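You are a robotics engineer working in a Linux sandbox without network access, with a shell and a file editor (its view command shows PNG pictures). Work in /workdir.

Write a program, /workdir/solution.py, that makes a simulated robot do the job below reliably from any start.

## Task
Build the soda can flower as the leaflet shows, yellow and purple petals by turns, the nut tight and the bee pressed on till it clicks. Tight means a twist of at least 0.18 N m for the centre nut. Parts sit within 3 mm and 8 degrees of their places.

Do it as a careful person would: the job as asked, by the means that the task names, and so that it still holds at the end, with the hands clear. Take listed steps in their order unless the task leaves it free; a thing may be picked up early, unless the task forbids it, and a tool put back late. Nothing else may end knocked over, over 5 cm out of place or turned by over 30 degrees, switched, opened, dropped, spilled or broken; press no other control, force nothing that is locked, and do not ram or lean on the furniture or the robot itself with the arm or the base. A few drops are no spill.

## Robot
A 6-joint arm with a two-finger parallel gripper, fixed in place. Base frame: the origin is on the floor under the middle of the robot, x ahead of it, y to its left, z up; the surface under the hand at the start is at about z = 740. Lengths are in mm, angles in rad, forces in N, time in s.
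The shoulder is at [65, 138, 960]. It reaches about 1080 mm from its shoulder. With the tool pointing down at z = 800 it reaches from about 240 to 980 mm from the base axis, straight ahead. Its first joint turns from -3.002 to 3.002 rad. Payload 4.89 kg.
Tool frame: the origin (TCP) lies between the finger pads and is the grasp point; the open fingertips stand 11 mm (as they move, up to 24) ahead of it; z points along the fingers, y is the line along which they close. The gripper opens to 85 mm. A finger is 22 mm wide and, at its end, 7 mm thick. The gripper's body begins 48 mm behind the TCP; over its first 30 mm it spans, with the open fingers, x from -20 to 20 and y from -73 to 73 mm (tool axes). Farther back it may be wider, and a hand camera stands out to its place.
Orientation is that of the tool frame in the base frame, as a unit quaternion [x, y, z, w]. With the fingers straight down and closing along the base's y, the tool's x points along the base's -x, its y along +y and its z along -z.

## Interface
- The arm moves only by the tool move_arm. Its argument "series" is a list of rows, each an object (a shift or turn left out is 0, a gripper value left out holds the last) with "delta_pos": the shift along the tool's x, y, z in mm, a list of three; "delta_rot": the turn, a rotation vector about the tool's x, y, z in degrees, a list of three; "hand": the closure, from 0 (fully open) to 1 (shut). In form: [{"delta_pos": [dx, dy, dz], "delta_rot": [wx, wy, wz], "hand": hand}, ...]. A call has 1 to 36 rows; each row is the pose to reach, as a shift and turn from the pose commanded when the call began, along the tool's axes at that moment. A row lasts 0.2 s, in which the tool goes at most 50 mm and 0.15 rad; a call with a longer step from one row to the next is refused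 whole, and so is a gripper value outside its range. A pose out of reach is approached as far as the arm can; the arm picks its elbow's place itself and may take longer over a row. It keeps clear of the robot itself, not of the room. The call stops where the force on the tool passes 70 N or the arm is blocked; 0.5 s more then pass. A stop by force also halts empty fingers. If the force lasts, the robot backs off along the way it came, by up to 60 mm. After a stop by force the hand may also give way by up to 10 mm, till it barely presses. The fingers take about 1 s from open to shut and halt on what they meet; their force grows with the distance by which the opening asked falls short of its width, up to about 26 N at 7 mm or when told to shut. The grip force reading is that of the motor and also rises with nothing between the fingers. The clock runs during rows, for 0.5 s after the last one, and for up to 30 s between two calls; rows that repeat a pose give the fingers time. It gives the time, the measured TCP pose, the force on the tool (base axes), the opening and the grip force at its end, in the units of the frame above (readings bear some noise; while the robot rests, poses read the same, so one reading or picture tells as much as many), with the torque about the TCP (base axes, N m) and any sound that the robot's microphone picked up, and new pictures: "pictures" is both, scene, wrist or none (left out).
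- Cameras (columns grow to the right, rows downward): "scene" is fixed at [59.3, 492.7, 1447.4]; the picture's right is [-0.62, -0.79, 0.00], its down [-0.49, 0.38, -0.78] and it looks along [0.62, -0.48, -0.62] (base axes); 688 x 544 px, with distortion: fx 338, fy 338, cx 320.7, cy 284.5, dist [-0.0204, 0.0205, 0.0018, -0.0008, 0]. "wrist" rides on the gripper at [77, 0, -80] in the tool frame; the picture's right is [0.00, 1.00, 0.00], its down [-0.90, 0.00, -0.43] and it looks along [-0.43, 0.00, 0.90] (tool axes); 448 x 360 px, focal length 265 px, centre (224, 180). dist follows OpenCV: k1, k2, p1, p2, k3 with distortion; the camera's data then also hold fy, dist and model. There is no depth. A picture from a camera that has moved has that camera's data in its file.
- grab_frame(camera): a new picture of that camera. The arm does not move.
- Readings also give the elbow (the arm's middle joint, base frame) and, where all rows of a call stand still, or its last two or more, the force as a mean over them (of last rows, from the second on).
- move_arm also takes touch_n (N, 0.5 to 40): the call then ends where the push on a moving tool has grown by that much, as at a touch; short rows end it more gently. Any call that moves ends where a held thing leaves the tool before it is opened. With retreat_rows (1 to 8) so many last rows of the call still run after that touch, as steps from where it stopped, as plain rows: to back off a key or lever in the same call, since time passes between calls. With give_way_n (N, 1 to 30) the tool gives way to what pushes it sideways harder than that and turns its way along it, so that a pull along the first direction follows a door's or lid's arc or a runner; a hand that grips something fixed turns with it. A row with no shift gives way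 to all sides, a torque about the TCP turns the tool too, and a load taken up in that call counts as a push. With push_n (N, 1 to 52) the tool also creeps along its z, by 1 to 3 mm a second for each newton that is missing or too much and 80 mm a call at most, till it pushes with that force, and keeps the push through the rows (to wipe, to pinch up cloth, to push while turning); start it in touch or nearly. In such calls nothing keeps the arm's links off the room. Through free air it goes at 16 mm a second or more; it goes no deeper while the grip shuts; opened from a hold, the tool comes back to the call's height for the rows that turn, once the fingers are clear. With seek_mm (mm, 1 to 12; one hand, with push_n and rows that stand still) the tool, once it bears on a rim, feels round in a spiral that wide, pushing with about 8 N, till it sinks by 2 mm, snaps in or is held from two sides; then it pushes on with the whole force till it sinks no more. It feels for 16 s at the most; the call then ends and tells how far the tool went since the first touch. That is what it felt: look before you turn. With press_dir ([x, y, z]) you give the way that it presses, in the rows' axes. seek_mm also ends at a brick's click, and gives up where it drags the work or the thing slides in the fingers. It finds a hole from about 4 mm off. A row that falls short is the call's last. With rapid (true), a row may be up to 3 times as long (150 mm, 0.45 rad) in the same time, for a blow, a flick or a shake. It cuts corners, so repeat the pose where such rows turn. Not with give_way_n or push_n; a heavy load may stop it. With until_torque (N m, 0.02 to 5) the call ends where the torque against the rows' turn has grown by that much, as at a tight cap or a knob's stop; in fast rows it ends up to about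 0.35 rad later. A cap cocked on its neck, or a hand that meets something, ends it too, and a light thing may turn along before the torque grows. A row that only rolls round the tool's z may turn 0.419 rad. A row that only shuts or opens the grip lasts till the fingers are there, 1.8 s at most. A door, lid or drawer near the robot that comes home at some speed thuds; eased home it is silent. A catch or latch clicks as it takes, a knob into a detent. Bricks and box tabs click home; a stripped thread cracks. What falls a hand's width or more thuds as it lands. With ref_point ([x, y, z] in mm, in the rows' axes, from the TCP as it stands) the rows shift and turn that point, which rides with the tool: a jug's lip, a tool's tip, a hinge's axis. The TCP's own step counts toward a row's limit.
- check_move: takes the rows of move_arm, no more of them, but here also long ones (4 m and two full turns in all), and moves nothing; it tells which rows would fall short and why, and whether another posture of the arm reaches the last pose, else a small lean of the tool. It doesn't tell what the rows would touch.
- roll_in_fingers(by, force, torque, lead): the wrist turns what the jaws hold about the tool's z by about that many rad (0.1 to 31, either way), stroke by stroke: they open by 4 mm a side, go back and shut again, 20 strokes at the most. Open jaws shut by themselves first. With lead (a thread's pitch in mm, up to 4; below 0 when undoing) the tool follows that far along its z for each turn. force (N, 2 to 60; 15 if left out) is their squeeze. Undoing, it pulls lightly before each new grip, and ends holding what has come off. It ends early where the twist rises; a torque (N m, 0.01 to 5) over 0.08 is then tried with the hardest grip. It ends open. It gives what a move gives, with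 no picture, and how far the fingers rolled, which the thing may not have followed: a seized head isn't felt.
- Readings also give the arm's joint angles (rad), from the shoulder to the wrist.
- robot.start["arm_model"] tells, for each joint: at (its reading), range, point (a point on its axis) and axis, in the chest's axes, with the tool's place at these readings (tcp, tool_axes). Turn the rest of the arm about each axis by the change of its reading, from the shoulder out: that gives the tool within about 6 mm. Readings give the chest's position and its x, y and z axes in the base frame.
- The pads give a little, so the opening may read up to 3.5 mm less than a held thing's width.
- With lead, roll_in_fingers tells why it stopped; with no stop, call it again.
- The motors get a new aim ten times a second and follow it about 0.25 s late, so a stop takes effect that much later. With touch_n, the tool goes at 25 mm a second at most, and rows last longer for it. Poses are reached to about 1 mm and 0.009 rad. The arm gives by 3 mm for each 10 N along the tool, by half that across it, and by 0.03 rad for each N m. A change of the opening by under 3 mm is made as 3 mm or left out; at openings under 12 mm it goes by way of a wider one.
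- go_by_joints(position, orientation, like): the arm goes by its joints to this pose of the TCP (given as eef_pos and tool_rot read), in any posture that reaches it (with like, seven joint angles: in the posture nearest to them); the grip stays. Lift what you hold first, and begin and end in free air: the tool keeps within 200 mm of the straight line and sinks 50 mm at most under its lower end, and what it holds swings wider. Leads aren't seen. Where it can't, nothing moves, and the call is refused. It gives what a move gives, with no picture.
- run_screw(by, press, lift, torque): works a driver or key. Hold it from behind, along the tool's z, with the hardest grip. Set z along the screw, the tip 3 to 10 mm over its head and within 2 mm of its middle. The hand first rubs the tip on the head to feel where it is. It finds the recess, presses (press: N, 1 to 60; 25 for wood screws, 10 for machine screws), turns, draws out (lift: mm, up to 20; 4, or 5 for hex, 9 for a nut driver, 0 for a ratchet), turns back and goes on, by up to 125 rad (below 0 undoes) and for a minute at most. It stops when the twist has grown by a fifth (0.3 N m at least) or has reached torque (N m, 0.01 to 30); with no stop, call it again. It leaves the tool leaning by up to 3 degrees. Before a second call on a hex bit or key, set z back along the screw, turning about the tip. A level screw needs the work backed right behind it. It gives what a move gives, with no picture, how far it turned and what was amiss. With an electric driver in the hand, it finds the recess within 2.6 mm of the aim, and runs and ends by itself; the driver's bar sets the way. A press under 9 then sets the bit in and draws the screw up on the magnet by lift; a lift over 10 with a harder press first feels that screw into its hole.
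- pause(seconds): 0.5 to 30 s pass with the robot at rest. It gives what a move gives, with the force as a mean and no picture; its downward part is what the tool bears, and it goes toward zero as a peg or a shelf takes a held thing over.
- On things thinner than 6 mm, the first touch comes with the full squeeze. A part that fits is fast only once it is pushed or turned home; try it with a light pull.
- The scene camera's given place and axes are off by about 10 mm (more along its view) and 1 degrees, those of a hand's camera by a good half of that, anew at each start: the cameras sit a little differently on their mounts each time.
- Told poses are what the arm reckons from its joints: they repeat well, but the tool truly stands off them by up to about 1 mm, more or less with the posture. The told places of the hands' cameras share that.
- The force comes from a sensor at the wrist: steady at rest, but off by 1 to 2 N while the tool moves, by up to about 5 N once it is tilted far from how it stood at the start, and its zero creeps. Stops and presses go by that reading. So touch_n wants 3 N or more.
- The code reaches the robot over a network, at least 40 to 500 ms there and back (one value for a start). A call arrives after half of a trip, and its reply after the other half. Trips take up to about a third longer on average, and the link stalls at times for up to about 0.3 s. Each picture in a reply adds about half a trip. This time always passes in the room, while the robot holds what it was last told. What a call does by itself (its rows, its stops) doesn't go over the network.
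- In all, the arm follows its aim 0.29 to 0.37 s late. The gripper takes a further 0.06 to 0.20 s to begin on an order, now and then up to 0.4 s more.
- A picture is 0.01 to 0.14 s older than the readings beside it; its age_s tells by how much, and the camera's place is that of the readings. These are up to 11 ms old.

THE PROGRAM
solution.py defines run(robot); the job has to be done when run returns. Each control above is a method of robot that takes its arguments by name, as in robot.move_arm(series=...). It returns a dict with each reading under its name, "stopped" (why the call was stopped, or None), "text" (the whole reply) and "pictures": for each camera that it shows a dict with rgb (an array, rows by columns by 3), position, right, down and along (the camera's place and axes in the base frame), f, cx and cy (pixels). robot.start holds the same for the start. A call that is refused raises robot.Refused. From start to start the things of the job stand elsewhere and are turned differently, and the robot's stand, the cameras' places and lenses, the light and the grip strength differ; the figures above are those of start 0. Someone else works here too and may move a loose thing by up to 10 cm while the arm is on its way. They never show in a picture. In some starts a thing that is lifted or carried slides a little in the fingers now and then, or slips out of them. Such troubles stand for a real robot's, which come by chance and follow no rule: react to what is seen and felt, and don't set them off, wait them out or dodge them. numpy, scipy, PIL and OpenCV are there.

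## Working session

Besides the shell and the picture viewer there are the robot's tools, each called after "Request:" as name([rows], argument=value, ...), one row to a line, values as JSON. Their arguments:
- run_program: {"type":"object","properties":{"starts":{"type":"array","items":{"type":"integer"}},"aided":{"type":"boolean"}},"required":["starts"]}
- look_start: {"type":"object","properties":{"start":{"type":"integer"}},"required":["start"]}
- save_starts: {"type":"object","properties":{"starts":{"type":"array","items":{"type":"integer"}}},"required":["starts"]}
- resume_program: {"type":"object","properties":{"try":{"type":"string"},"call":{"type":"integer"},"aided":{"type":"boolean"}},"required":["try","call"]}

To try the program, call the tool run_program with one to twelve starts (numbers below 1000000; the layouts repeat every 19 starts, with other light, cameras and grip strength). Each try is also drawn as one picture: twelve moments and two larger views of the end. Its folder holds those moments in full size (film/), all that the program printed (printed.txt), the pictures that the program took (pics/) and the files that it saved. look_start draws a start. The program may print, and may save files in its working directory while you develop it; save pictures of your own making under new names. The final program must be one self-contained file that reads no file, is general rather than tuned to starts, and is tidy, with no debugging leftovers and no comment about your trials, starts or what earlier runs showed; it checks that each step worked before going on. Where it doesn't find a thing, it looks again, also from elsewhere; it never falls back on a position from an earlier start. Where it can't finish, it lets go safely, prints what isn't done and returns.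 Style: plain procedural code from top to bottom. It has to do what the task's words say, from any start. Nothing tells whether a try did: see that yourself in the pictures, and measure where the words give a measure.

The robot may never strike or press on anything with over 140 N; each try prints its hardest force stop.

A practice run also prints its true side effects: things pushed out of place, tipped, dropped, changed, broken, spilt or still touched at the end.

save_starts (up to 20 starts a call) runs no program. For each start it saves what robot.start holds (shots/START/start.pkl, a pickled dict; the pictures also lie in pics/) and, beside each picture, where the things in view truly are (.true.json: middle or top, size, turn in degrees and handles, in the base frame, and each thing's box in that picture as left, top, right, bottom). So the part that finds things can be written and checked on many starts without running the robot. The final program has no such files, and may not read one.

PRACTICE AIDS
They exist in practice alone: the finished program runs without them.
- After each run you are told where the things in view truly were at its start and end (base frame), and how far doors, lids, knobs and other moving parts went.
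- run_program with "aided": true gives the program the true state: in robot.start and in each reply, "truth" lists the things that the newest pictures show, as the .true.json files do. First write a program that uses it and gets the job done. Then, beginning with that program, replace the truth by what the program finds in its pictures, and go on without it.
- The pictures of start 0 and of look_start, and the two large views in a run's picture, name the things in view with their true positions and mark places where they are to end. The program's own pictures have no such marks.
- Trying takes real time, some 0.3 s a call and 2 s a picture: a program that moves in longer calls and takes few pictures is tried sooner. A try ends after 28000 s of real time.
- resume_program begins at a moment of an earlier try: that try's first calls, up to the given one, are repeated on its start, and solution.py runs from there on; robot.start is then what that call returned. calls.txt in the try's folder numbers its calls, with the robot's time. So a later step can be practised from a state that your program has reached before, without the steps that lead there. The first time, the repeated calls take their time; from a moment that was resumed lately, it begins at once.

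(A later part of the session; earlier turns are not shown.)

```bash
cd /workdir && cat src/60_plan.py src/80_run.py
```

```text
# ---------------------------------------------------------------- keeping clear

ROOMY = 10.0


def spheres_of(kind, pose):
    bulk = np.array(SHAPES[kind].bulk, float)
    return np.column_stack([bulk[:, :3] @ pose[1].T + pose[0], bulk[:, 3]])


def footprint(spheres, margin):
    mask = np.zeros(GRID.shape[:2], np.uint8)
    for sphere in spheres:
        cv2.circle(mask, [int(index) for index in cell_of(sphere)[::-1]], round((sphere[3] + margin) / CELL), 1, -1)
    return mask > 0


def scenery(without=None, built=None):
    """Spheres round the stand, what is built on it and the loose parts."""
    things = [("stand", (state.stand, np.eye(3)))]
    things += [(kind, shifted(pose, state.stand)) for kind, pose in (state.built.values() if built is None else built)]
    things += [(part.kind, part.pose) for part in state.loose if part is not without]
    return np.vstack([spheres_of(kind, pose) for kind, pose in things])


def map_obstacles():
    """Fills racks, leaning leaflets, the wall and all unknown things with points."""
    table = state.table
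    solid = table.top & ~table.bare
    rack = morph(solid & table.wood & ~table.big, cv2.MORPH_OPEN, 6)
    for part in state.loose:
        rack &= part.kind in PETALS or ~footprint(spheres_of(part.kind, part.pose), 8 if part.kind == "lying" else 14)
    other = solid & ~footprint(scenery(), 14) & ~morph(rack, cv2.MORPH_DILATE, 18)
    near_clutter = morph(table.big & table.wood, cv2.MORPH_DILATE, 150) & ~morph(table.big, cv2.MORPH_DILATE, 18)
    slim = morph(other & near_clutter & morph(table.top, cv2.MORPH_ERODE, 48), cv2.MORPH_OPEN, 6)
    other = morph(other, cv2.MORPH_OPEN, 12) | morph(slim, cv2.MORPH_DILATE, 18)
    paper = other & table.big & (cv2.blur(table.white.astype(np.float32), (9, 9)) > 0.25)
    height = np.where(other, 910.0, np.where(rack, 758.0, 0.0))
    depth = np.zeros(paper.shape[1])
    for row in range(len(paper)):
        depth = (depth + CELL) * other[row]
        height[row] = np.where(paper[row], np.minimum(TABLE_Z + 1.8 * depth, 1020), height[row])
    wall = np.nonzero(table.bare.any(1))[0].max() + 2
    height[wall:wall + 1] = 1400
    tops = np.column_stack([GRID[height > 0][:, :2], height[height > 0]])
    rim = height - cv2.erode(height, np.ones((3, 3), np.uint8)) > 15
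    sides = [GRID[rim & (height > z)] + (z - TABLE_Z) * UP for z in range(750, 1400, 10)]
    state.obstacles = cKDTree(np.vstack([tops, *sides, [(0, 0, 0)]]))


def hand_spheres(gap):
    """Spheres round the hand in the tool frame; the first twelve are the fingertips."""
    half, tip = gap / 2, fingertip(gap)
    spheres = [(x, s * (half + 3.5), tip - z, 3.5) for s in (-1, 1) for x in (-7.5, 0, 7.5) for z in (3.5, 11)]
    for s in (-1, 1):
        spheres += [(x, s * (half + 7), tip - 22, 7) for x in (-5, 5)]
        spheres += [(0, s * (half + 12), tip - 38, 13), (0, s * max(half + 16, 38), -38, 18),
                    (0, s * (40 + 0.15 * gap), -62, 22), (0, s * 18, -68, 22)]
    return np.array(spheres + [(0, 0, z, 42) for z in (-112, -145, -180, -212)] + [(82, 0, -92, 27), (52, 0, -104, 20)])


def clearance(pose, gap, spheres, load=None):
    """Room in mm round hand, wrist and load at a tool pose; below zero where it collides or is out of reach."""
    p, R = pose
    _, last, spare, links = arm_posture(p, R)
    if spare < 0 or abs(last) > 172:
        return -1000.0
    body = hand_spheres(gap) if load is None else np.vstack([hand_spheres(gap), load])
    centres = np.vstack([p + body[:, :3] @ R.T, links])
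    room = np.minimum(state.obstacles.query(centres, distance_upper_bound=120)[0], centres[:, 2] - TABLE_Z)
    room = np.minimum(room, (cdist(centres, spheres[:, :3]) - spheres[:, 3]).min(1)) - np.r_[body[:, 3], [60] * len(links)]
    room[:12] = np.where(room[:12] < 2, 4 * room[:12] + 4, room[:12] + 10)
    return room.min()


def within_reach(pose, z, pull=0.0):
    """The pose lifted to the height z and drawn towards the robot until the arm reaches it."""
    inward = -unit(level(pose[0] - state.shoulder, 0))
    p = level(pose[0], max(z, pose[0][2])) + pull * inward
    for _ in range(25):
        if arm_posture(p, pose[1])[2] < 12:
            p = p + 12 * inward
    return p, pose[1]


def travel(goal, gap=None, look=False):
    """Goes to a tool pose by the first way that has room; tells whether the arm got there."""
    start, spheres = state.aim, scenery()
    width = max(finger_gap(), gap or 0)
    load = spheres_of(state.load.kind, state.load.held) if state.load else None
    wanted = min(18, clearance(start, width, spheres, load) - 1, clearance(goal, width, spheres, load) - 1)
    ways = [[]] + [[within_reach(start, z, pull), within_reach(goal, z, pull)]
                   for pull in (0, 60, 160) for z in (max(start[0][2], goal[0][2], 880), 1010, 1070)]
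    best_room, best_poses = -np.inf, None
    for way in ways:
        corners = [start] + [via for via in way if min(np.linalg.norm(via[0] - end[0]) for end in (start, goal)) > 3] + [goal]
        legs = list(zip(corners, corners[1:]))
        room = min(clearance(pose, width, spheres, load) for leg in legs for pose in poses_between(*leg, step=18))
        if room > best_room:
            best_room, best_poses = room, [pose for leg in legs for pose in poses_between(*leg) + [leg[1]]]
        if room >= wanted:
            break
    if best_room < min(wanted, 0) - 3:
        raise Stuck("the arm has no free way")
    return run_poses(best_poses, gap=gap, look=look)


def roomiest(options, room_of):
    """Of (penalty, choice) pairs the choice with the least penalty, counting lack of room as one too."""
    best_cost, best = np.inf, None
    for penalty, choice in sorted(options, key=lambda option: option[0]):
        if penalty >= best_cost:
            break
        room = room_of(choice)
        if room > 0 and penalty + 3 * max(0.0, ROOMY - room) < best_cost:
            best_cost, best = penalty + 3 * max(0.0, ROOMY - room), choice
    return best, best_cost


def viewpoint(target, towards_eye, distance, gap=85):
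    """A free tool pose whose camera looks at the target from about this direction."""
    options = []
    for yaw in range(-180, 180, 20):
        for pitch in (-30, -18, -6, 6, 18):
            R = downward(yaw, pitch)
            back = -R @ CAMERA_AXES[:, 2]
            for extra in (0, 50, 110):
                penalty = angle_between(back, towards_eye) + 0.15 * extra + 0.04 * swing(R, state.aim[1])
                options.append((penalty, (target + (distance + extra) * back - R @ CAMERA_AT, R)))
    spheres = scenery()
    return roomiest(options, lambda pose: clearance(pose, gap, spheres) - 10)[0]


# ---------------------------------------------------------------- the flower's plan

STACK = [("spacer", 52), ("leaves", 68), ("spacer", 80), ("leaves", 96), ("spacer", 108), ("calyx", 124), ("hub", 140)]
SEATS = {"dome": 153.5, "nut": 167.5, "bee": 184.0}


def slot_pose(index, hub):
    return compose(hub, (SLOT_RADIUS * spoke(36 * index) + HUB_THICK * UP, attitude(36 * index)))


def whole_flower():
    """All parts up to the petals at their places, relative to the stand."""
    stack = [(kind, (z * UP, attitude(state.axis))) for kind, z in STACK]
    return stack + [(PETALS[index % 2], slot_pose(index, stack[-1][1])) for index in range(10)]


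def hub_pose():
    return shifted(state.built["hub"][1], state.stand)


def places_for(kind):
    """The poses on the flower that the part may take now, each with its name."""
    if kind in PETALS:
        return [(index, slot_pose(index, hub_pose())) for index in range(PETALS.index(kind), 10, 2) if index not in state.built]
    yaw = heading(hub_pose()[1][:, 0]) if "hub" in state.built else state.axis
    period = 72 if kind == "bee" else SHAPES[kind].period or 12
    return [(kind, (level(state.stand, STEM_TOP + 5), attitude(yaw + offset))) for offset in range(0, 360, period)]


def grips_for(part):
    """Tool poses in the part's frame by which it can be taken, each with a penalty."""
    shape = SHAPES[part.kind]
    tip = fingertip(shape.width)
    if is_lying(part):
        up = np.array([0.0, np.sign(part.pose[1][2, 1]), 0.0])
        grips = []
        for lean in (25, 12, 0, 35):
            z = -np.cos(np.radians(lean)) * up - np.sin(np.radians(lean)) * UP
            wide = np.cos(np.radians(lean)) * UP - np.sin(np.radians(lean)) * up
            point = 7.5 * UP + np.interp(lean, [0, 25, 45], [-4.5, -1.5, 3]) * up + 11 * wide
            grips += [(abs(lean - 25) / 4, (point - tip * z, np.column_stack([s * wide, np.cross(z, s * wide), z]))) for s in (-1, 1)]
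        return grips
    if part.kind in PETALS:
        yaws = [(side + offset, abs(offset) / 3 + side / 6) for side in (0, 180) for offset in (0, -12, 12, -24, 24)]
    elif part.kind == "leaves":
        yaws = [(side + offset, abs(offset) / 3) for side in (0, 180) for offset in (0, -15, 15, -30, 30)]
    elif part.kind == "bee":
        yaws = [(0, 0), (180, 0)]
    else:
        yaws = [(yaw, 0) for yaw in range(0, 360, 12)]
    grips = []
    for pitch in (0, -10, 10, -20, 20):
        point = (shape.tips + max(0.0, 11 * np.sin(np.radians(abs(pitch))) - 1)) * UP
        for yaw, penalty in yaws:
            R = downward(yaw, pitch)
            grips.append((penalty + abs(pitch) * (1.0 if part.kind in PETALS else 2.5), (point - tip * R[:, 2], R)))
    return grips


def is_lying(part):
    return part.kind == "lying" or part.kind in PETALS and abs(part.pose[1][2, 1]) > 0.75


def grip_room(part, grip, spheres):
    tool = compose(part.pose, grip)
    return min(clearance(backed(tool, distance), SHAPES[part.kind].opening, spheres) for distance in (0, 15, 35, 60))


def place_room(kind, tool, spheres):
    gap = SHAPES[kind].opening if kind in PETALS else SHAPES[kind].width
    return min(clearance(shifted(tool, height * UP), gap, spheres) for height in (1, 30))


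def choose_grip(part, places=None, built=None):
    """The best grip that has room on the table and, if places are given, at one of them; and its cost."""
    spheres = scenery(part, built)

    def room_of(grip):
        room = grip_room(part, grip, spheres)
        if room > 0 and places and not any(place_room(part.kind, compose(pose, grip), spheres) > 0 for _, pose in places):
            return -1.0
        return room

    def awkwardness(grip):
        return abs(arm_posture(*compose(part.pose, grip))[1]) / 60

    return roomiest([(penalty + awkwardness(grip), grip) for penalty, grip in grips_for(part)], room_of)


def free_spot(part):
    """The nearest bare place on the table with plenty of room, well away from the flower."""
    bare = state.table.bare & ~footprint(scenery(part), 0)
    room = cv2.distanceTransform(np.pad(bare, 1).astype(np.uint8), cv2.DIST_L2, 5)[1:-1, 1:-1] * CELL
    reach = np.hypot(GRID[..., 0], GRID[..., 1])
    cost = np.linalg.norm(GRID - part.pose[0], axis=2) + 12 * np.maximum(0, 105 - room)
    cost += 12 * np.maximum(0, 290 - np.linalg.norm(GRID - state.stand, axis=2)) + 12 * np.maximum(0, abs(reach - 620) - 190)
    return GRID.reshape(-1, 3)[np.where(room > 45, cost, np.inf).argmin()]


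# ---------------------------------------------------------------- the job

def next_step():
    """The name and kind of the first part that the leaflet still asks for."""
    steps = [("hub" if kind == "hub" else kind + str(seat), kind) for kind, seat in STACK]
    steps += [(index, colour) for first, colour in enumerate(PETALS) for index in range(first, 10, 2)]
    steps += [(kind, kind) for kind in SEATS]
    return next((step for step in steps if step[0] not in state.built), None)


def clear_the_way():
    """Moves one part that the finished flower would overhang; tells whether there was one."""
    for part in state.loose:
        if part.kind in (*PETALS, *SEATS) and apart(part.pose[0], state.stand) < 230 and not getattr(part, "moved", False):
            if choose_grip(part, None, whole_flower())[1] > choose_grip(part)[1] + 14:
                spot = free_spot(part)
                pick_up(part)
                put_down(spot)
                part.moved = True
                return True
    return False


def do_step(name, kind):
    parts = [part for part in state.loose if part.kind == kind]
    if not parts:
        raise Setback("no " + kind + " is in sight")
    places = places_for(kind)
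    part = min(parts, key=lambda part: choose_grip(part)[1] + 0.01 * apart(part.pose[0], state.stand))
    pick_up(part, places)
    if kind in PETALS:
        set_petal(part)
    elif kind == "nut":
        screw_nut(part)
    elif kind == "bee":
        press_bee(part)
    else:
        stack_ring(part, name, SEATS["dome"] if kind == "dome" else STACK[len(state.built)][1])
    if kind in ("hub", *PETALS):
        find_flower()


def recover():
    """Sets down what is still in the hand, or else looks at everything afresh."""
    if state.load and finger_gap() > 8:
        rise()
        put_down(free_spot(state.load))
    elif state.axis is None:
        get_bearings()
    else:
        state.load = None
        take_stock(look_round())
    find_flower()


def build():
    setbacks, lost = 0, True
    while next_step():
        try:
            if lost:
                recover()
                lost = False
            if state.built or not clear_the_way():
                do_step(*next_step())
        except Setback as setback:
            print("Setback:", setback)
            setbacks, lost = setbacks + 1, True
            if setbacks > 8:
                raise Stuck(setback)


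def run(robot):
    state.robot, state.shoulder = robot, np.array(robot.start["chest position"]) + [60, 0, 0]
    state.mount, state.tint, state.axis, state.built, state.loose, state.load = np.zeros(6), None, None, {}, [], None
    take_reply(robot.start)
    try:
        build()
        print("The flower is built.")
    except Stuck as trouble:
        print("Not done from the", next_step()[1], "on:", trouble)
    rise()
```

```bash
cd /workdir && cat src/70_actions.py
```

```text
# ---------------------------------------------------------------- looking

SURVEY = ([(410, y, -12) for y in (280, 80, -120, -320, -520)] + [(570, y, -12) for y in (-520, -320, -120, 80, 280)]
          + [(690, 280, 3), (700, 80, 3), (700, -120, 3), (690, -320, 3), (660, -520, 8)])


def go(pose, gap=None, look=False):
    """Travels to the pose; gives the view from there if asked for."""
    if not travel(pose, gap, look):
        raise Setback("the arm stopped on its way")
    return take_view(state.reply) if look else None


def look_from(target, towards_eye, distance, gap=85):
    pose = viewpoint(target, towards_eye, distance, gap)
    return [go(pose, gap, look=True)] if pose else []


def rise():
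    """Draws the hand up, clear of all that is on the table."""
    move(backed(state.aim, 30), step=15)
    move(within_reach(state.aim, 1060))


def look_round():
    """Takes pictures of the whole table from above."""
    rise()
    replies = []
    for x, y, pitch in SURVEY:
        R = downward(0, pitch)
        if move((np.array([x, y, 1130.0]) - R @ CAMERA_AT, R), gap=85, look=True):
            replies.append(state.reply)
    if state.tint is None:
        state.tint = table_tint([reply["pictures"]["wrist"]["rgb"] for reply in replies[:10]])
    return [take_view(reply) for reply in replies]


def flower_spheres():
    return np.vstack([np.zeros((0, 4))] + [spheres_of(kind, shifted(pose, state.stand)) for kind, pose in state.built.values()])


def blank_out(view, spheres):
    for sphere in spheres:
        depth = (sphere[:3] - view.eye) @ view.axes[:, 2]
        if depth > 40:
            middle = [int(v) for v in project(view, sphere[:3])]
            cv2.circle(view.labels, middle, int(view.f * (sphere[3] + 5) / depth), HIDDEN, -1)


def still_needed(kind):
    return NEEDED[kind] - sum(built == kind for built, _ in state.built.values())


def take_stock(views):
    """Finds the loose parts in the views."""
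    for view in views:
        blank_out(view, flower_spheres())
    state.loose = []
    for kind in NEEDED:
        if kind != "stand" and still_needed(kind):
            state.loose += find_parts(kind, views, 0.55)[:still_needed(kind)]
    missing = sum(map(still_needed, PETALS)) - sum(part.kind in PETALS for part in state.loose)
    if missing:
        lying = find_parts("lying", views, 0.3)
        state.loose += [part for part in lying if all(apart(part.pose[0], other.pose[0]) > 20 for other in state.loose)][:missing]


def get_bearings():
    """Maps the table, calibrates the camera and finds the stand and the parts."""
    views = look_round()
    for calibrated in (False, True):
        map_table(views)
        stands, hubs = (find_parts(kind, views, 0.3, 4 if calibrated else 1) for kind in ("stand", "hub"))
        if not stands or not hubs:
            raise Setback("the stand or the hub is not in sight")
        state.stand = level(stands[0].pose[0], TABLE_Z)
        take_stock(views)
        map_obstacles()
        if not calibrated:
            middle = hubs[0].pose[0] + HUB_THICK * UP
            close = [view for side in (-90, 0, 90)
                     for view in look_from(middle, UP - 0.45 * spoke(heading(middle) + side), 190)]
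            count, error = calibrate(close + views_of(middle, views, 5), hubs[0])
            if count < 5 or error > 0.6:
                raise Setback("the camera is not calibrated")
            for view in views:
                place_camera(view, state.mount)
    state.axis = arm_posture(state.stand + 200 * UP, downward())[0] + 18


def unblocked(outline, pose, spheres):
    """The outline without the points that the spheres hide from the eye."""
    centres = (spheres[:, :3] - pose[0]) @ pose[1]

    def seen(eye):
        points, tangents = outline(eye)
        offsets = centres - points[:, None]
        along = (offsets * unit(eye - points)[:, None]).sum(2)
        free = ~((along > spheres[:, 3]) & ((offsets ** 2).sum(2) - along ** 2 < spheres[:, 3] ** 2)).any(1)
        return points[free], tangents[free]

    return seen


def in_the_way(view):
    """Spheres round all that may hide a part of the flower in this view."""
    held = [spheres_of(state.load.kind, compose((view.p, view.R), state.load.held))] if state.load else []
    return np.vstack([flower_spheres(), *held])


def track_stand(views):
    """Follows the pot and its stem; tells whether the views show them."""
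    guess = state.stand, np.eye(3)
    outline = unblocked(lambda eye: joined(stand_outline(eye), stem_outline(eye)), guess, in_the_way(views[0]))
    share, pose = fit_pose(outline, guess, views, [3, 3, 0.3, 0.01, 0.01, 0.01])
    if share > 0.3:
        state.stand = level(pose[0], TABLE_Z)
    return share > 0.3


def set_hub(pose, colours):
    """Notes where the hub is, and the petals in its slots."""
    state.stand = level(pose[0], TABLE_Z)
    hub = (pose[0][2] - TABLE_Z) * UP, attitude(heading(pose[1][:, 0]))
    state.built = {name: entry for name, entry in state.built.items() if name not in range(10)}
    state.built["hub"] = "hub", hub
    state.built.update({index: (colour, slot_pose(index, hub)) for index, colour in colours.items()})


def track_hub(views):
    """Follows the hub on the stem, and the petals with it; tells whether the views show it."""
    colours = {index: state.built[index][0] for index in range(10) if index in state.built}
    free = [index for index in range(10) if index not in colours]
    p, R = hub_pose()
    spheres = in_the_way(views[-1])
    spheres = spheres[spheres[:, 2] > p[2] + 9]
    fits = []
    for yaw in (0, -4, 4, -8, 8, -12, 12, -16, 16):
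        guess = p, turn([0, 0, yaw]) @ R
        outline = unblocked(lambda eye: hub_outline(eye, free), guess, spheres)
        share, pose = fit_pose(outline, guess, views, [3, 3, 0.8, 0.3, 0.3, 3], reaches=(5, 3, 2, 1.5))
        fits.append((share * slot_match(pose, views), pose))
    score, pose = max(fits, key=lambda fit: fit[0])
    if score > 0.33:
        outline = unblocked(lambda eye: raised_hub_outline(eye, free), pose, spheres)
        _, pose = fit_pose(outline, pose, list(map(without_wood, views)), [1, 1, 0.8, 0.3, 0.3, 1.5], reaches=(2, 1.5, 1.5))
        set_hub(pose, colours)
    return score > 0.33


def count_petals(views):
    """Reads from the views which slots hold which petals; yellow ones count as the even slots."""
    hub, colours = hub_pose(), {}
    for index in range(10):
        seat = compose(slot_pose(index, hub), (0 * UP, attitude(0, 4)))
        score, colour = max((pose_match(SHAPES[colour].marks[:2], seat, views), colour) for colour in PETALS)
        if score > 0.55:
            colours[index] = colour
    if sum(colour != PETALS[index % 2] for index, colour in colours.items()) > len(colours) / 2:
        hub, colours = (hub[0], hub[1] @ attitude(36)), {(index - 1) % 10: colour for index, colour in colours.items()}
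    set_hub(hub, colours)


def track_flower(views):
    return track_hub(views) if "hub" in state.built else track_stand(views)


def stem_top(view):
    """Where the stem's end is, by a view from above and by what stands round it."""
    share, pose = fit_pose(stem_outline, (state.stand, np.eye(3)), [view], [1, 1, 0.01, 0.01, 0.01, 0.01], reaches=(3, 2, 1.5))
    seen = share > 0.55 and apart(pose[0], state.stand) < 2
    return level((pose[0] + state.stand) / 2 if seen else state.stand, STEM_TOP)


def find_flower():
    """Looks for the stand, or the hub once it is on, from two sides."""
    kind = "hub" if "hub" in state.built else "stand"
    target = level(state.stand, 894 if kind == "hub" else 850)
    towards = heading(state.stand)
    views = [view for side in (-50, 50)
             for view in look_from(target, UP - 0.5 * spoke(towards + side), 190 if kind == "hub" else 250)]
    if not views:
        raise Stuck("the stand cannot be looked at")
    if not track_flower(views):
        guesses = [(state.stand + [x, y, 0], np.eye(3)) for x in range(-120, 121, 6) for y in range(-120, 121, 6)]
        state.stand = search_pose(SHAPES["stand"].marks, guesses, views, [3, 3, 0, 0, 0, 0])[1][0]
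        if not track_flower(views):
            raise Setback("the " + kind + " is not where it was")
    if kind == "hub":
        count_petals(views)
    return views


def recheck(part, views):
    """Measures a loose part anew in close views."""
    marks = SHAPES[part.kind].marks
    spread = [2, 2, 2, 3, 3, 3] if part.kind in PETALS else [2.5, 2.5, 0, 0, 0, 3 if SHAPES[part.kind].period else 0]
    guesses = part.pose, search_pose(marks, [part.pose], views, spread)[1]
    part.score, part.pose = max((measure_part(part.kind, guess, views) for guess in guesses), key=lambda fit: fit[0])
    if part.score < 0.4 or pose_match(marks, part.pose, views[-1:]) < 0.5:
        raise Setback("the " + part.kind + " is not where it was")


def check_hold(part, views):
    """Measures how the part sits in the fingers; tells whether that is about how it was gripped."""
    shape, views = SHAPES[part.kind], list(map(in_hand, views))
    if part.kind in PETALS:
        outline, spread, views = held_petal_outline, [1.0, 0.6, 0.4, 0.5, 2, 3], list(map(without_wood, views))
    else:
        outline, spread = shape.outline, [1.5, 0.3, 0.7, 0.3, 1.5, 3 if shape.period else 0.01]
    p, R = part.gripped
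    yaws = (0, -5, 5, -10, 10) if shape.period and part.kind != "bee" else (0,)
    fits = [(fit_pose(outline, (p, R @ attitude(yaw)), views, spread), yaw) for yaw in yaws]
    (share, pose), _ = max(fits, key=lambda fit: fit[0][0] - 0.005 * abs(fit[1]))
    if share > 0.36:
        part.held = pose
    return share > 0.36 and np.linalg.norm(pose[0] - p) < 2 and angle_between(pose[1][:, 2], R[:, 2]) < 5


# ---------------------------------------------------------------- handling

# A petal is let go with its blade raised and the inner edge of its tab, the heel, just inside the slot.
DIP_TILT, DIP_HEEL = 6.0, np.array([-4.6, 0.0, -1.8])


def pick_up(part, places=None):
    """Looks closely at the part, grips it and lifts it."""
    shape = SHAPES[part.kind]
    grip, _ = choose_grip(part, places)
    if grip is None:
        raise Stuck("the " + part.kind + " cannot be gripped where it lies")
    views = []
    if part.kind in PETALS:
        side = part.pose[1][:, 1] * np.sign((state.aim[0] - part.pose[0]) @ part.pose[1][:, 1])
        views += look_from(middle_of(part.kind, part.pose), UP + 0.8 * side, 170)
    tool = compose(part.pose, grip)
    wide = 60 if part.kind in PETALS and clearance(backed(tool, 60), 60, scenery(part)) > 0 else shape.opening
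    views.append(go(backed(tool, 60), wide, look=True))
    recheck(part, views)
    grip, _ = choose_grip(part, places)
    if grip is None:
        raise Stuck("the " + part.kind + " cannot be gripped where it lies")
    go(backed(compose(part.pose, grip), 60), shape.opening)
    if not move(backed(compose(part.pose, grip), 22), step=20, look=True):
        raise Setback("the hand met something over the " + part.kind)
    recheck(part, views + [take_view(state.reply)])
    if not feel(compose(part.pose, grip)):
        raise Setback("the fingers met something at the " + part.kind)
    gap = set_gap(48 if part.kind == "dome" else 0)
    if abs(gap - shape.width) > 2.5:
        set_gap(shape.opening)
        raise Setback("the fingers missed the " + part.kind)
    p, R = compose(inverse(tool_pose()), part.pose)
    part.held = part.gripped = p - [0, p[1] - inverse(grip)[0][1], 0], R
    state.loose.remove(part)
    state.load = part
    out = part.pose[1][:, 2] if part.kind in PETALS and not is_lying(part) else UP
    if not (move(shifted(state.aim, 16 * out), step=5) and move(within_reach(state.aim, state.aim[0][2] + 30), step=15)):
        raise Setback("the " + part.kind + " did not come along")


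def holding_at(pose):
    """The tool pose that holds the load at this pose."""
    return compose(pose, inverse(state.load.held))


def imbalance(index):
    """How lopsided the hub is loaded with one more petal in this slot."""
    return np.linalg.norm(sum(spoke(36 * slot) for slot in range(10) if slot == index or slot in state.built))


def best_place(places, height, drawback=lambda name: 0.0):
    """Of the named poses the one that the hand reaches with most ease."""
    spheres = scenery()
    options = []
    for name, pose in places:
        last = arm_posture(*holding_at(shifted(pose, height * UP)))[1]
        options.append((abs(last - arm_posture(*state.aim)[1]) / 30 + abs(last) / 60 + 30 * drawback(name), (name, pose)))
    place, _ = roomiest(options, lambda place: place_room(state.load.kind, holding_at(shifted(place[1], height * UP)), spheres))
    if place is None:
        raise Setback("there is no room to place the " + state.load.kind)
    return place


def let_go(gap, clear):
    """Opens the fingers and draws them straight back."""
    set_gap(gap)
    state.load = None
    return move(backed(state.aim, clear), step=8, look=True)


def put_down(spot):
    """Sets the load on the table, a petal with its knob up."""
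    part = state.load
    if part.kind in PETALS:
        roll = np.degrees(np.arctan2(part.held[1][2, 1], -part.held[1][2, 2]))
        rolls = [0] if abs(roll) < 30 else [-np.sign(roll) * angle for angle in (20, 30)]
        turns = [attitude(yaw, 22 if r == 0 else 12, r) for yaw in range(0, 360, 30) for r in rolls]
        hull = np.vstack([blade(PETAL_BLADE[0], (-1, 1)), [(x, y, -12) for x in (-4.7, 4.7) for y in (-2.2, 2.2)]])
        poses = [(level(spot - middle_of(part.kind, (0, R)), TABLE_Z + 1.5 - (hull @ R[2]).min()), R) for R in turns]
    else:
        poses = [(spot + UP, attitude(yaw)) for yaw in range(0, 360, 30)]
    _, pose = best_place(list(enumerate(poses)), 0)
    go(holding_at(shifted(pose, 40 * UP)))
    move(holding_at(shifted(pose, 12 * UP)), step=15)
    feel(holding_at(pose))
    let_go(SHAPES[part.kind].opening, 40)
    part.pose = (level(pose[0], TABLE_Z + 12.8), attitude(heading(pose[1][:, 0]), 22)) if part.kind in PETALS else shifted(pose, -UP)
    state.loose.append(part)


def line_up(pose, earlier=()):
    """Holds the load at this pose and measures it and the flower, in this view and the earlier ones."""
    part = state.load
    go(holding_at(pose))
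    run_poses([state.aim], look=True)
    views = [*earlier, take_view(state.reply)]
    if abs(finger_gap() - SHAPES[part.kind].width) > 2.5 or not check_hold(part, views):
        raise Setback("the " + part.kind + " has slid in the fingers")
    if not track_flower(views):
        raise Setback("the flower is not where it was")
    return views


def thread(part, depth):
    """Leads the held part over the stem until its underside is at this height or it meets something."""
    _, (_, R) = best_place(places_for(part.kind), 0)
    ahead, aside = (unit(level(holding_at((UP, R))[1][:, axis], 0)) for axis in (0, 1))
    hole = DOME_HOLE if part.kind == "dome" else 0.0
    back = 62 if part.kind in ("leaves", "calyx", "hub") else 40
    for offset in (0 * ahead, 0 * ahead, ahead, -ahead, aside, -aside):
        top = stem_top(line_up((level(state.stand, STEM_TOP + 22) - back * ahead, R))[0]) + offset
        move(holding_at((top + 14 * UP, R)))
        ease_down(holding_at((top + (1.5 - hole) * UP, R)), part.held[0] + hole * part.held[1][:, 2], 2, slack=(0.25, 0.25))
        feel(holding_at((top - (6 + hole) * UP, R)), step=3, force=7)
        if compose(tool_pose(), part.held)[0][2] + hole < STEM_TOP - 4:
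            feel(holding_at((level(top, depth), R)), force=6)
            return R
        move(holding_at((top + 14 * UP, R)), step=5)
    raise Setback("the " + part.kind + " did not go onto the stem")


def stack_ring(part, name, seat):
    """Slides a spacer, a collar, the hub or the dome down the stem; the fingers stay above the petals' knobs."""
    depth = max(TABLE_Z + seat + (13.5 if name == "dome" else 1.5), 892 - part.held[0][2])
    R = thread(part, depth)
    state.built[name] = part.kind, (seat * UP, R)
    let_go(SHAPES[part.kind].width + (6 if name == "dome" else 12), STEM_TOP + 35 - state.aim[0][2])


def set_petal(part):
    """Dips the held petal's tab into the mouth of a free slot of its colour and lets it slide in."""
    index, _ = best_place(places_for(part.kind), 0, imbalance)
    views = []
    for height in (46, 42, 38):
        views = line_up(shifted(slot_pose(index, hub_pose()), height * UP), views)
    seat = slot_pose(index, hub_pose())
    heel, R = TAB * (-1, 0, 1), attitude(0, -DIP_TILT)
    dipped = compose(seat, (DIP_HEEL - R @ heel, R))
    ease_down(holding_at(dipped), part.held[0] + part.held[1] @ heel, 1.3 - DIP_HEEL[2], seat[1], (0.25, 0.13))
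    state.built[index] = part.kind, shifted(seat, -state.stand)
    let_go(19, 30)


def screw_nut(part):
    """Runs the nut down the thread until it is tight."""
    thread(part, TABLE_Z + SEATS["nut"])
    state.built["nut"] = "nut", (SEATS["nut"] * UP, np.eye(3))
    state.load = None
    for _ in range(6):
        reply = take_reply(state.robot.roll_in_fingers(by=20, force=20, torque=0.22, lead=1.25))
        if "rose to the torque" in (reply["stopped"] or ""):
            break
    else:
        raise Stuck("the nut does not get tight")
    move(backed(state.aim, 45), step=10, look=True)


def press_bee(part):
    """Presses the bee's cap onto the stem's end until it clicks."""
    R = thread(part, TABLE_Z + SEATS["bee"])
    for _ in range(10):
        move(shifted(state.aim, -2 * UP), step=2)
        if "snap" in state.reply["text"] or "click" in state.reply["text"] or abs(state.reply["wrist_force"][2]) > 45:
            break
    state.built["bee"] = "bee", (SEATS["bee"] * UP, R)
    let_go(SHAPES["bee"].opening, 45)
```

```bash
cd /workdir; cat src/x_dev.py src/x_exp5.py; cat dev.py show.py pol.py ed.py
```

```text
# ---- development wrapper
import pickle as _pk, time as _tm, os as _os, copy as _cp, traceback as _tb
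_L = SimpleNamespace(n=0, fit=0, f=None, truth={})
def _log(*a):
    if _L.f is None: _L.f = open('log.txt', 'w')
    print(*a, file=_L.f, flush=True)
def _r(v, d=1): return '(' + ' '.join(('%.' + str(d) + 'f') % x for x in np.ravel(v)) + ')'
def _ypr(R): return Rotation.from_matrix(R).as_euler('ZYX', degrees=True)
def _ps(pose): return _r(pose[0]) + _r(_ypr(pose[1]))
class _Robot:
    def __init__(s, r): s.r = r; s.start = r.start; s.Refused = r.Refused
    def __getattr__(s, name):
        def call(**k):
            rep = getattr(s.r, name)(**k); _L.n += 1
            heard = [l for l in rep['text'].split('\n') if l.startswith('heard')]
            st = (rep['stopped'] or '')[:110]
            if st.startswith('the force on the tool changed'): st = 'TOUCH'
            R = Rotation.from_quat(rep['tool_rot']).as_matrix() @ TOOL_DOWN
            _log('    #%d %.0fs' % (_L.n, rep['time_s']), name[:4], 'T' if 'touch_n' in k else '', _r(rep['eef_pos']), _r(_ypr(R), 0), 'F', _r(rep['wrist_force']), 'g', rep['finger_gap'], 'PIC' if rep.get('pictures') else '', st, *heard)
            if rep.get('pictures'):
                q = dict(rep); q['pictures'] = {'wrist': dict(rep['pictures']['wrist'])}
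                q['pictures']['wrist']['rgb'] = cv2.imencode('.png', q['pictures']['wrist']['rgb'])[1]
                q['mount'], q['tint'] = state.mount, state.tint
                _pk.dump(q, open('r%03d.pkl' % _L.n, 'wb'))
            _L.last = rep
            return rep
        return call
def _wrap(name, before=None, after=None):
    f = globals()[name]
    def g(*a, **k):
        if before: before(*a, **k)
        out = f(*a, **k)
        if after: after(out, *a, **k)
        return out
    globals()[name] = g
def _tv(out, reply): out.n = _L.n if reply is _L.last else -1; out.truth = reply.get('truth', [])
_wrap('take_view', after=_tv)
def _near(views, p):
    T = [t for v in views for t in getattr(v, 'truth', [])]
    if not T: return ''
    t = min(T, key=lambda t: np.linalg.norm(np.array(t['centre']) - p))
    return 'truth %s %s yaw %s tilt %s' % (t['name'][:8], _r(t['centre']), t.get('yaw'), t.get('tilt')) if np.linalg.norm(np.array(t['centre']) - p) < 60 else ''
def _fp(out, outline, guess, views, *a, **k):
    _L.last_fit = out; _L.best = max(getattr(_L, 'best', 0), out[0])
    if getattr(_L, 'quiet', 0): return
    _pk.dump([(v.n, project(v, visible_outline(outline, out[1], v)[0])) for v in views], open('f%03d_%d.pkl' % (_L.n, _L.fit), 'wb')); _L.fit += 1
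    _log('   fit%d' % (_L.fit - 1), 'share %.2f' % out[0], _ps(out[1]), 'moved', _r(out[1][0] - guess[0]), _r(Rotation.from_matrix(out[1][1] @ guess[1].T).as_rotvec(degrees=True)))
_wrap('fit_pose', after=_fp)
def _q(d):
    def f(*a, **k): _L.quiet = getattr(_L, 'quiet', 0) + d
    return f
for _n in ('find_parts', 'calibrate', 'track_hub', 'check_hold'): _wrap(_n, _q(1), _q(-1))
_wrap('calibrate', after=lambda out, *a: _log('  calib', out, _r(state.mount, 2)))
_wrap('take_stock', after=lambda out, *a: _log('  stock', *['%s%s%.2f' % (p.kind[:3], _r(p.pose[0], 0), p.score) for p in state.loose]))
_wrap('recheck', after=lambda out, part, views: _log('  recheck %.2f' % part.score, _near(views, middle_of(part.kind, part.pose))))
_wrap('check_hold', lambda part, v: setattr(_L, 'best', 0) or len(v) == 1 and _log('  held before', _ps((part.held[0], TOOL_DOWN @ part.held[1]))), lambda out, part, v: _log('  held after ', _ps((part.held[0], TOOL_DOWN @ part.held[1])), out, '%.2f' % _L.best, 'heel', _r(part.held[0] + part.held[1] @ (TAB * (-1, 0, 1)), 2)))
_wrap('count_petals', after=lambda out, v: _log('  slots', ''.join(state.built[i][0][0] if i in state.built else '.' for i in range(10))))
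_wrap('stem_top', after=lambda out, v: _log('  stem', _r(out - state.stand)))
_wrap('track_flower', after=lambda out, views: _log('  track', out, _ps(hub_pose()) if 'hub' in state.built else _r(state.stand), _near(views, level(state.stand, 890 if 'hub' in state.built else 837))))
def _ck():
    _pk.dump({k: v for k, v in vars(state).items() if k not in ('robot', 'reply')}, open('ck%03d.pkl' % _L.n, 'wb'))
_wrap('do_step', lambda name, kind: (_log('STEP', name, kind, '#%d' % _L.n), _ck()))
_wrap('pick_up', lambda part, *a: _log(' pick', part.kind, _ps(part.pose)))
for _n in ('put_down', 'recover', 'find_flower', 'thread', 'set_petal', 'let_go'): _wrap(_n, lambda *a, _n=_n: _log(' ' + _n))
_print = print
def print(*a, **k):
    _print(*a, **k)
    if 'file' not in k: _log('PRINT', *a)
_run = run
def run(robot):
    try: _run(_Robot(robot))
    except Exception: _log(_tb.format_exc()); _print(_tb.format_exc()[-600:])
    _print('calls', _L.n, 'time', _L.last['time_s'])

def _petals(rep):
    return ' '.join('%s%d:%d/%d' % (t['name'][0], t['yaw'], t['centre'][2], t['tilt']) for t in rep.get('truth', []) if 'petal' in t['name'] and t['centre'][2] > 780)
def _poll(tag, rep=None):
    rep = rep or state.robot.r.grab_frame(camera='wrist')
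    _log('   POLL', tag, rep.get('time_s'), _petals(rep), *[l for l in rep['text'].split('\n') if l.startswith('heard')], [(t['centre'], t['yaw'], t['tilt']) for t in rep['truth'] if 'hub' in t['name']])
    if tag == 'in':
        q = dict(rep); q['pictures'] = {'wrist': dict(rep['pictures']['wrist'])}; q['pictures']['wrist']['rgb'] = cv2.imencode('.png', q['pictures']['wrist']['rgb'])[1]
        q['mount'], q['tint'], q['eef_pos'], q['finger_gap'] = state.mount, state.tint, state.reply['eef_pos'], state.reply['finger_gap']; _pk.dump(q, open('r%03d.pkl' % _L.n, 'wb'))
_S = int(_os.getcwd().split('start')[-1])
_VS = {0: (0, -4.7, -1.7), 1: (6, -4.6, -1.8), 2: (10, -4.45, -2.0), 3: (10, -4.45, -1.2)}
_V = {8: 0, 0: 0, 29: 0, 4: 1, 12: 1, 31: 1, 44: 2, 13: 2, 24: 2, 46: 3, 2: 3, 34: 3}[_S]
DIP_TILT, DIP_HEEL = _VS[_V][0], np.array([_VS[_V][1], 0, _VS[_V][2]])
def _b(gap, clear):
    _L.pet = state.load.kind in PETALS and state.aim[0][2] > 880
    if _L.pet:
        index = list(state.built)[-1]; seat = slot_pose(index, hub_pose())
        rel = compose(inverse(seat), compose(tool_pose(), state.load.held))
        _log('VARIANT', _V, 's%d' % index, _r(rel[0] + rel[1] @ (TAB * (-1, 0, 1)), 2))
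        _poll('in')
_wrap('let_go', _b, lambda out, *a: 'hub' in state.built and _poll('up', state.reply))
_wrap('find_flower', None, lambda out: 'hub' in state.built and _poll('wait', state.reply))
_next = next_step
def next_step():
    step = _next()
    if step and step[1] in PETALS and not any(p.kind == step[1] for p in state.loose) and not state.load:
        if any(p.kind == 'purple' for p in state.loose) and places_for('purple'): return 1, 'purple'
        return None
    return step
import glob,sys,time,pickle
for f in sorted(glob.glob('/workdir/src/[0-9]*.py')): exec(compile(open(f).read(),f,'exec'))
from tl import ld,sheet
PAL=np.uint8([(120,150,120),(255,255,255),(160,160,170),(230,180,120),(255,240,0),(0,200,0),(170,0,220),(110,50,20),(255,90,40),(0,0,0),(0,0,120)])
def pal(v):
    l=v.labels; im=PAL[np.log2(np.maximum(l&1023,1)).astype(int)].copy(); im[l&1024>0]//=2; im[l==HIDDEN]=(0,0,120); return im
def load(s,names=None):
    R=[ld(f'/workdir/data/{s}/s{k}.pkl') for k in range(15)]
    state.tint=table_tint([r['pictures']['wrist']['rgb'] for r in R[:10]]); state.mount=np.zeros(6)
    state.shoulder=np.array([60,0,960.])
    return [take_view(r) for r in R]
def rgb(v): return v.smooth.clip(0,255).astype(np.uint8)
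def crop(v,p,outl=(),half=60,s=3,img=None):
    c=project(v,np.array(p,float)); im=cv2.getRectSubPix(rgb(v) if img is None else img,(2*half,2*half),tuple(map(float,c)))
    im=cv2.resize(im,None,fx=s,fy=s,interpolation=cv2.INTER_CUBIC)
    for o,pose in outl:
        for u,w in (project(v,visible_outline(o,pose,v)[0])-c+half)*s-.5: cv2.circle(im,(int(round(u)),int(round(w))),1,(255,0,0),-1)
    return im
def rv(d,n):
    r=ld(f'/workdir/runs/{d.replace("/","_start")}/r{n:03d}.pkl'); r['pictures']['wrist']['rgb']=cv2.imdecode(r['pictures']['wrist']['rgb'],1)
    state.tint,state.mount=(r['tint'] if r['tint'] is not None else rv(d,20 if n<20 else n+3) and state.tint),r['mount']; v=take_view(r); v.n=n; v.truth=r.get('truth',[]); v.rgb=r['pictures']['wrist']['rgb']; return v
import re
def nums(s): return [np.array(list(map(float,g.split()))) for g in re.findall(r'\(([-\d. ]+)\)',s)]
def pose_of(p,e): return p,Rotation.from_euler('ZYX',e,degrees=True).as_matrix()
def holds(d):
    """(n, held before, hub fit) for first in-hand petal views of a run"""
    L=open(f'/workdir/runs/{d.replace("/","_start")}/log.txt').read().split('\n'); out=[]; kind=None; n=0; first=False
    for i,l in enumerate(L):
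        if l.startswith(' pick'): kind=l.split()[1]; first=True
        if l.startswith('    #'): n=int(l.split()[0][1:])
        if l.startswith('  held before') and first:
            first=False; p,e=nums(l); p,R=pose_of(p,e); out.append((kind,n,(p,TOOL_DOWN@R),pose_of(*nums(L[i+3])[:2])))
    return out
def resid(v,points,tangents,reach=3):
    pix,nrm,w=edges_near(v,points,tangents,reach); e=((pix-project(v,points))*nrm).sum(1)
    return np.where((w>0.3)&(labels_at(v,points)!=HIDDEN),e,np.nan),nrm
import sys,glob,pickle,numpy as np,cv2
from tl import sheet
# show.py run ncol scale n1 n2 ... [--box x0 y0 x1 y1] [--plain]
a=sys.argv[1:]; box=None; plain='--plain' in a
if plain: a.remove('--plain')
if '--box' in a: i=a.index('--box'); box=list(map(int,a[i+1:i+5])); del a[i:i+5]
d=glob.glob('runs/'+a[0].replace('/','_start'))[0]; ncol=int(a[1]); s=float(a[2]); ims=[]
for n in map(int,a[3:]):
    r=pickle.load(open(f'{d}/r{n:03d}.pkl','rb')); im=cv2.imdecode(r['pictures']['wrist']['rgb'],1)
    x0,y0,x1,y1=box or (0,0,448,360)
    im=cv2.resize(im[y0:y1,x0:x1],None,fx=s,fy=s,interpolation=cv2.INTER_CUBIC if s>1 else cv2.INTER_AREA)
    if not plain:
        for f in sorted(glob.glob(f'{d}/f{n:03d}_*.pkl'))+sorted(glob.glob(f'{d}/f{n+1:03d}_*.pkl')):
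            for m,px in pickle.load(open(f,'rb')):
                if m==n:
                    for u,v in (px-[x0,y0]+.5)*s-.5: cv2.circle(im,(int(round(u)),int(round(v))),1,(255,0,0),-1)
    ims.append(im)
sheet(ims,ncol,'v/a.png',1,False,a[3:])
import sys,re
for d in sys.argv[1:]:
    print('\n==',d,end=''); last=None
    for l in open(d+'/log.txt'):
        l=l.rstrip()
        if l.startswith('STEP') and l.split()[2] in ('yellow','purple','dome','nut','bee'): print('\n'+l.split()[2][:2],end=' ')
        elif l.startswith('VARIANT'): print('[',*l.split()[2:],']',end=' ')
        elif l.startswith('MISS'): print('MISS',end=' ')
        elif 'POLL' in l:
            P=re.findall(r'[yp](-?\d+):(\d+)/(\d+)',l); tag=l.split()[1]
            odd=['%s/%s'%p[1:] for p in P if not(int(p[1])<=895 and int(p[2])<=8) and not (tag in('pre','in') and int(p[2])<=4 and int(p[1])>896 and p==max(P,key=lambda p:int(p[1])))]
            h=re.findall(r'\(\[[-\d., ]+ (\d+)\.0\], ([-\d]+)\.0, (\d+)\)',l)
            s=(len(P),odd,h)
            if s!=last: print(tag,len(P),*odd,*['h%s,%s,%s'%(x[0][1:],x[1],x[2]) for x in h],end='; ')
            last=s
            if 'heard' in l: print('THUD@'+tag,end=' ')
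        elif 'heard' in l: print('THUD#',end=' ')
import re
def sub(f,a,b,cnt=1):
    f='/workdir/src/'+f; s=open(f).read(); assert a in s,(f,a); open(f,'w').write(s.replace(a,b) if cnt==0 else s.replace(a,b,cnt))
def func(f,name,new):
    f='/workdir/src/'+f; s=open(f).read(); i=s.index('\ndef '+name+'(')+1; m=re.search(r'\n\n\n|\Z',s[i:])
    open(f,'w').write(s[:i]+new.strip('\n')+(s[i+m.start():] or '\n') if new.strip() else s[:i]+s[i+m.end():])
```

```bash
cd /workdir && for d in runs/02[2-5]_start*; do grep -H "PRINT" $d/log.txt | sed 's/runs\///; s/\/log.txt:PRINT//' | sort | uniq -c | grep -v "no yellow\|no purple\|built"; done; ls runs/025_start46 | head -5; cat runs/025_start46/printed.txt | tail -5; ls runs/025_start46 | grep -v pkl
```

```text
      1 022_start0 Not done from the bee on: the hand met something over the bee
      6 022_start0 Setback: the hand met something over the bee
      1 022_start1 Setback: the leaves slipped out of the fingers
      1 022_start10 Not done from the hub on: the hub has slid in the fingers
      1 022_start10 Setback: the calyx is not where it was
      5 022_start10 Setback: the hub has slid in the fingers
      1 022_start15 Not done from the nut on: the nut has slid in the fingers
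      1 022_start15 Setback: the flower is not where it was
      3 022_start15 Setback: the hub has slid in the fingers
      1 022_start15 Setback: the nut did not go onto the stem
      1 022_start15 Setback: the nut has slid in the fingers
      1 022_start16 Setback: the calyx is not where it was
      1 022_start16 Setback: the dome slipped out of the fingers
      1 022_start16 Setback: the flower is not where it was
      1 022_start2 Not done from the spacer on: the bee is not where it was
      6 022_start2 Setback: the bee is not where it was
      1 022_start3 Not done from the bee on: the nut does not get tight
      1 022_start3 Setback: the hub has slid in the fingers
      1 022_start3 Setback: the leaves is not where it was
      1 022_start6 Not done from the spacer on: no spacer is in sight
      4 022_start6 Setback: no spacer is in sight
      1 022_start6 Setback: the spacer has slid in the fingers
      1 022_start6 Setback: the spacer slipped out of the fingers
      1 023_start20 Setback: the spacer is not where it was
      1 023_start20 Setback: the yellow slipped out of the fingers
      1 023_start21 Not done from the calyx on: the calyx cannot be gripped where it lies
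      7 023_start21 Setback: no calyx is in sight
      1 023_start21 Setback: the calyx slipped out of the fingers
      1 023_start22 Setback: the camera is not calibrated
      1 023_start22 Setback: the flower is not where it was
      1 023_start22 Setback: the hub did not go onto the stem
      1 023_start22 Setback: the nut slipped out of the fingers
      1 023_start22 Setback: the spacer is not where it was
      1 023_start22 Setback: the yellow has slid in the fingers
      2 023_start26 Setback: the dome is not where it was
      2 023_start26 Setback: the dome slipped out of the fingers
      1 023_start26 Setback: the fingers met something at the dome
      1 023_start29 Not done from the bee on: no bee is in sight
      5 023_start29 Setback: no bee is in sight
      1 023_start29 Setback: the bee is not where it was
      1 023_start29 Setback: the flower is not where it was
      2 023_start29 Setback: the hub is not where it was
      1 023_start31 Setback: the hub is not where it was
      1 023_start32 Setback: the camera is not calibrated
      1 023_start32 Setback: the purple slipped out of the fingers
      1 023_start34 Setback: the flower is not where it was
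      1 023_start34 Setback: the hub has slid in the fingers
      1 023_start36 Setback: the hub has slid in the fingers
      1 023_start36 Setback: the yellow slipped out of the fingers
      1 023_start44 Setback: the spacer is not where it was
      1 023_start46 Not done from the bee on: the fingers met something at the bee
      9 023_start46 Setback: the fingers met something at the bee
      1 025_start46 Setback: the hub slipped out of the fingers
      2 025_start46 Setback: the purple has slid in the fingers
      1 025_start46 Setback: the purple slipped out of the fingers
      1 025_start8 Not done from the purple on: the purple has slid in the fingers
      9 025_start8 Setback: the purple has slid in the fingers
calls.txt
ck022.pkl
ck041.pkl
ck060.pkl
ck078.pkl
Setback: the purple has slid in the fingers
Setback: the purple has slid in the fingers
Setback: the purple slipped out of the fingers
The flower is built.
calls 445 time 876.9
calls.txt
film
film.png
log.txt
pics
printed.txt
solution.pygrep: runs/024_start6/log.txt: No such file or directory
grep: runs/024_start8/log.txt: No such file or directory
```

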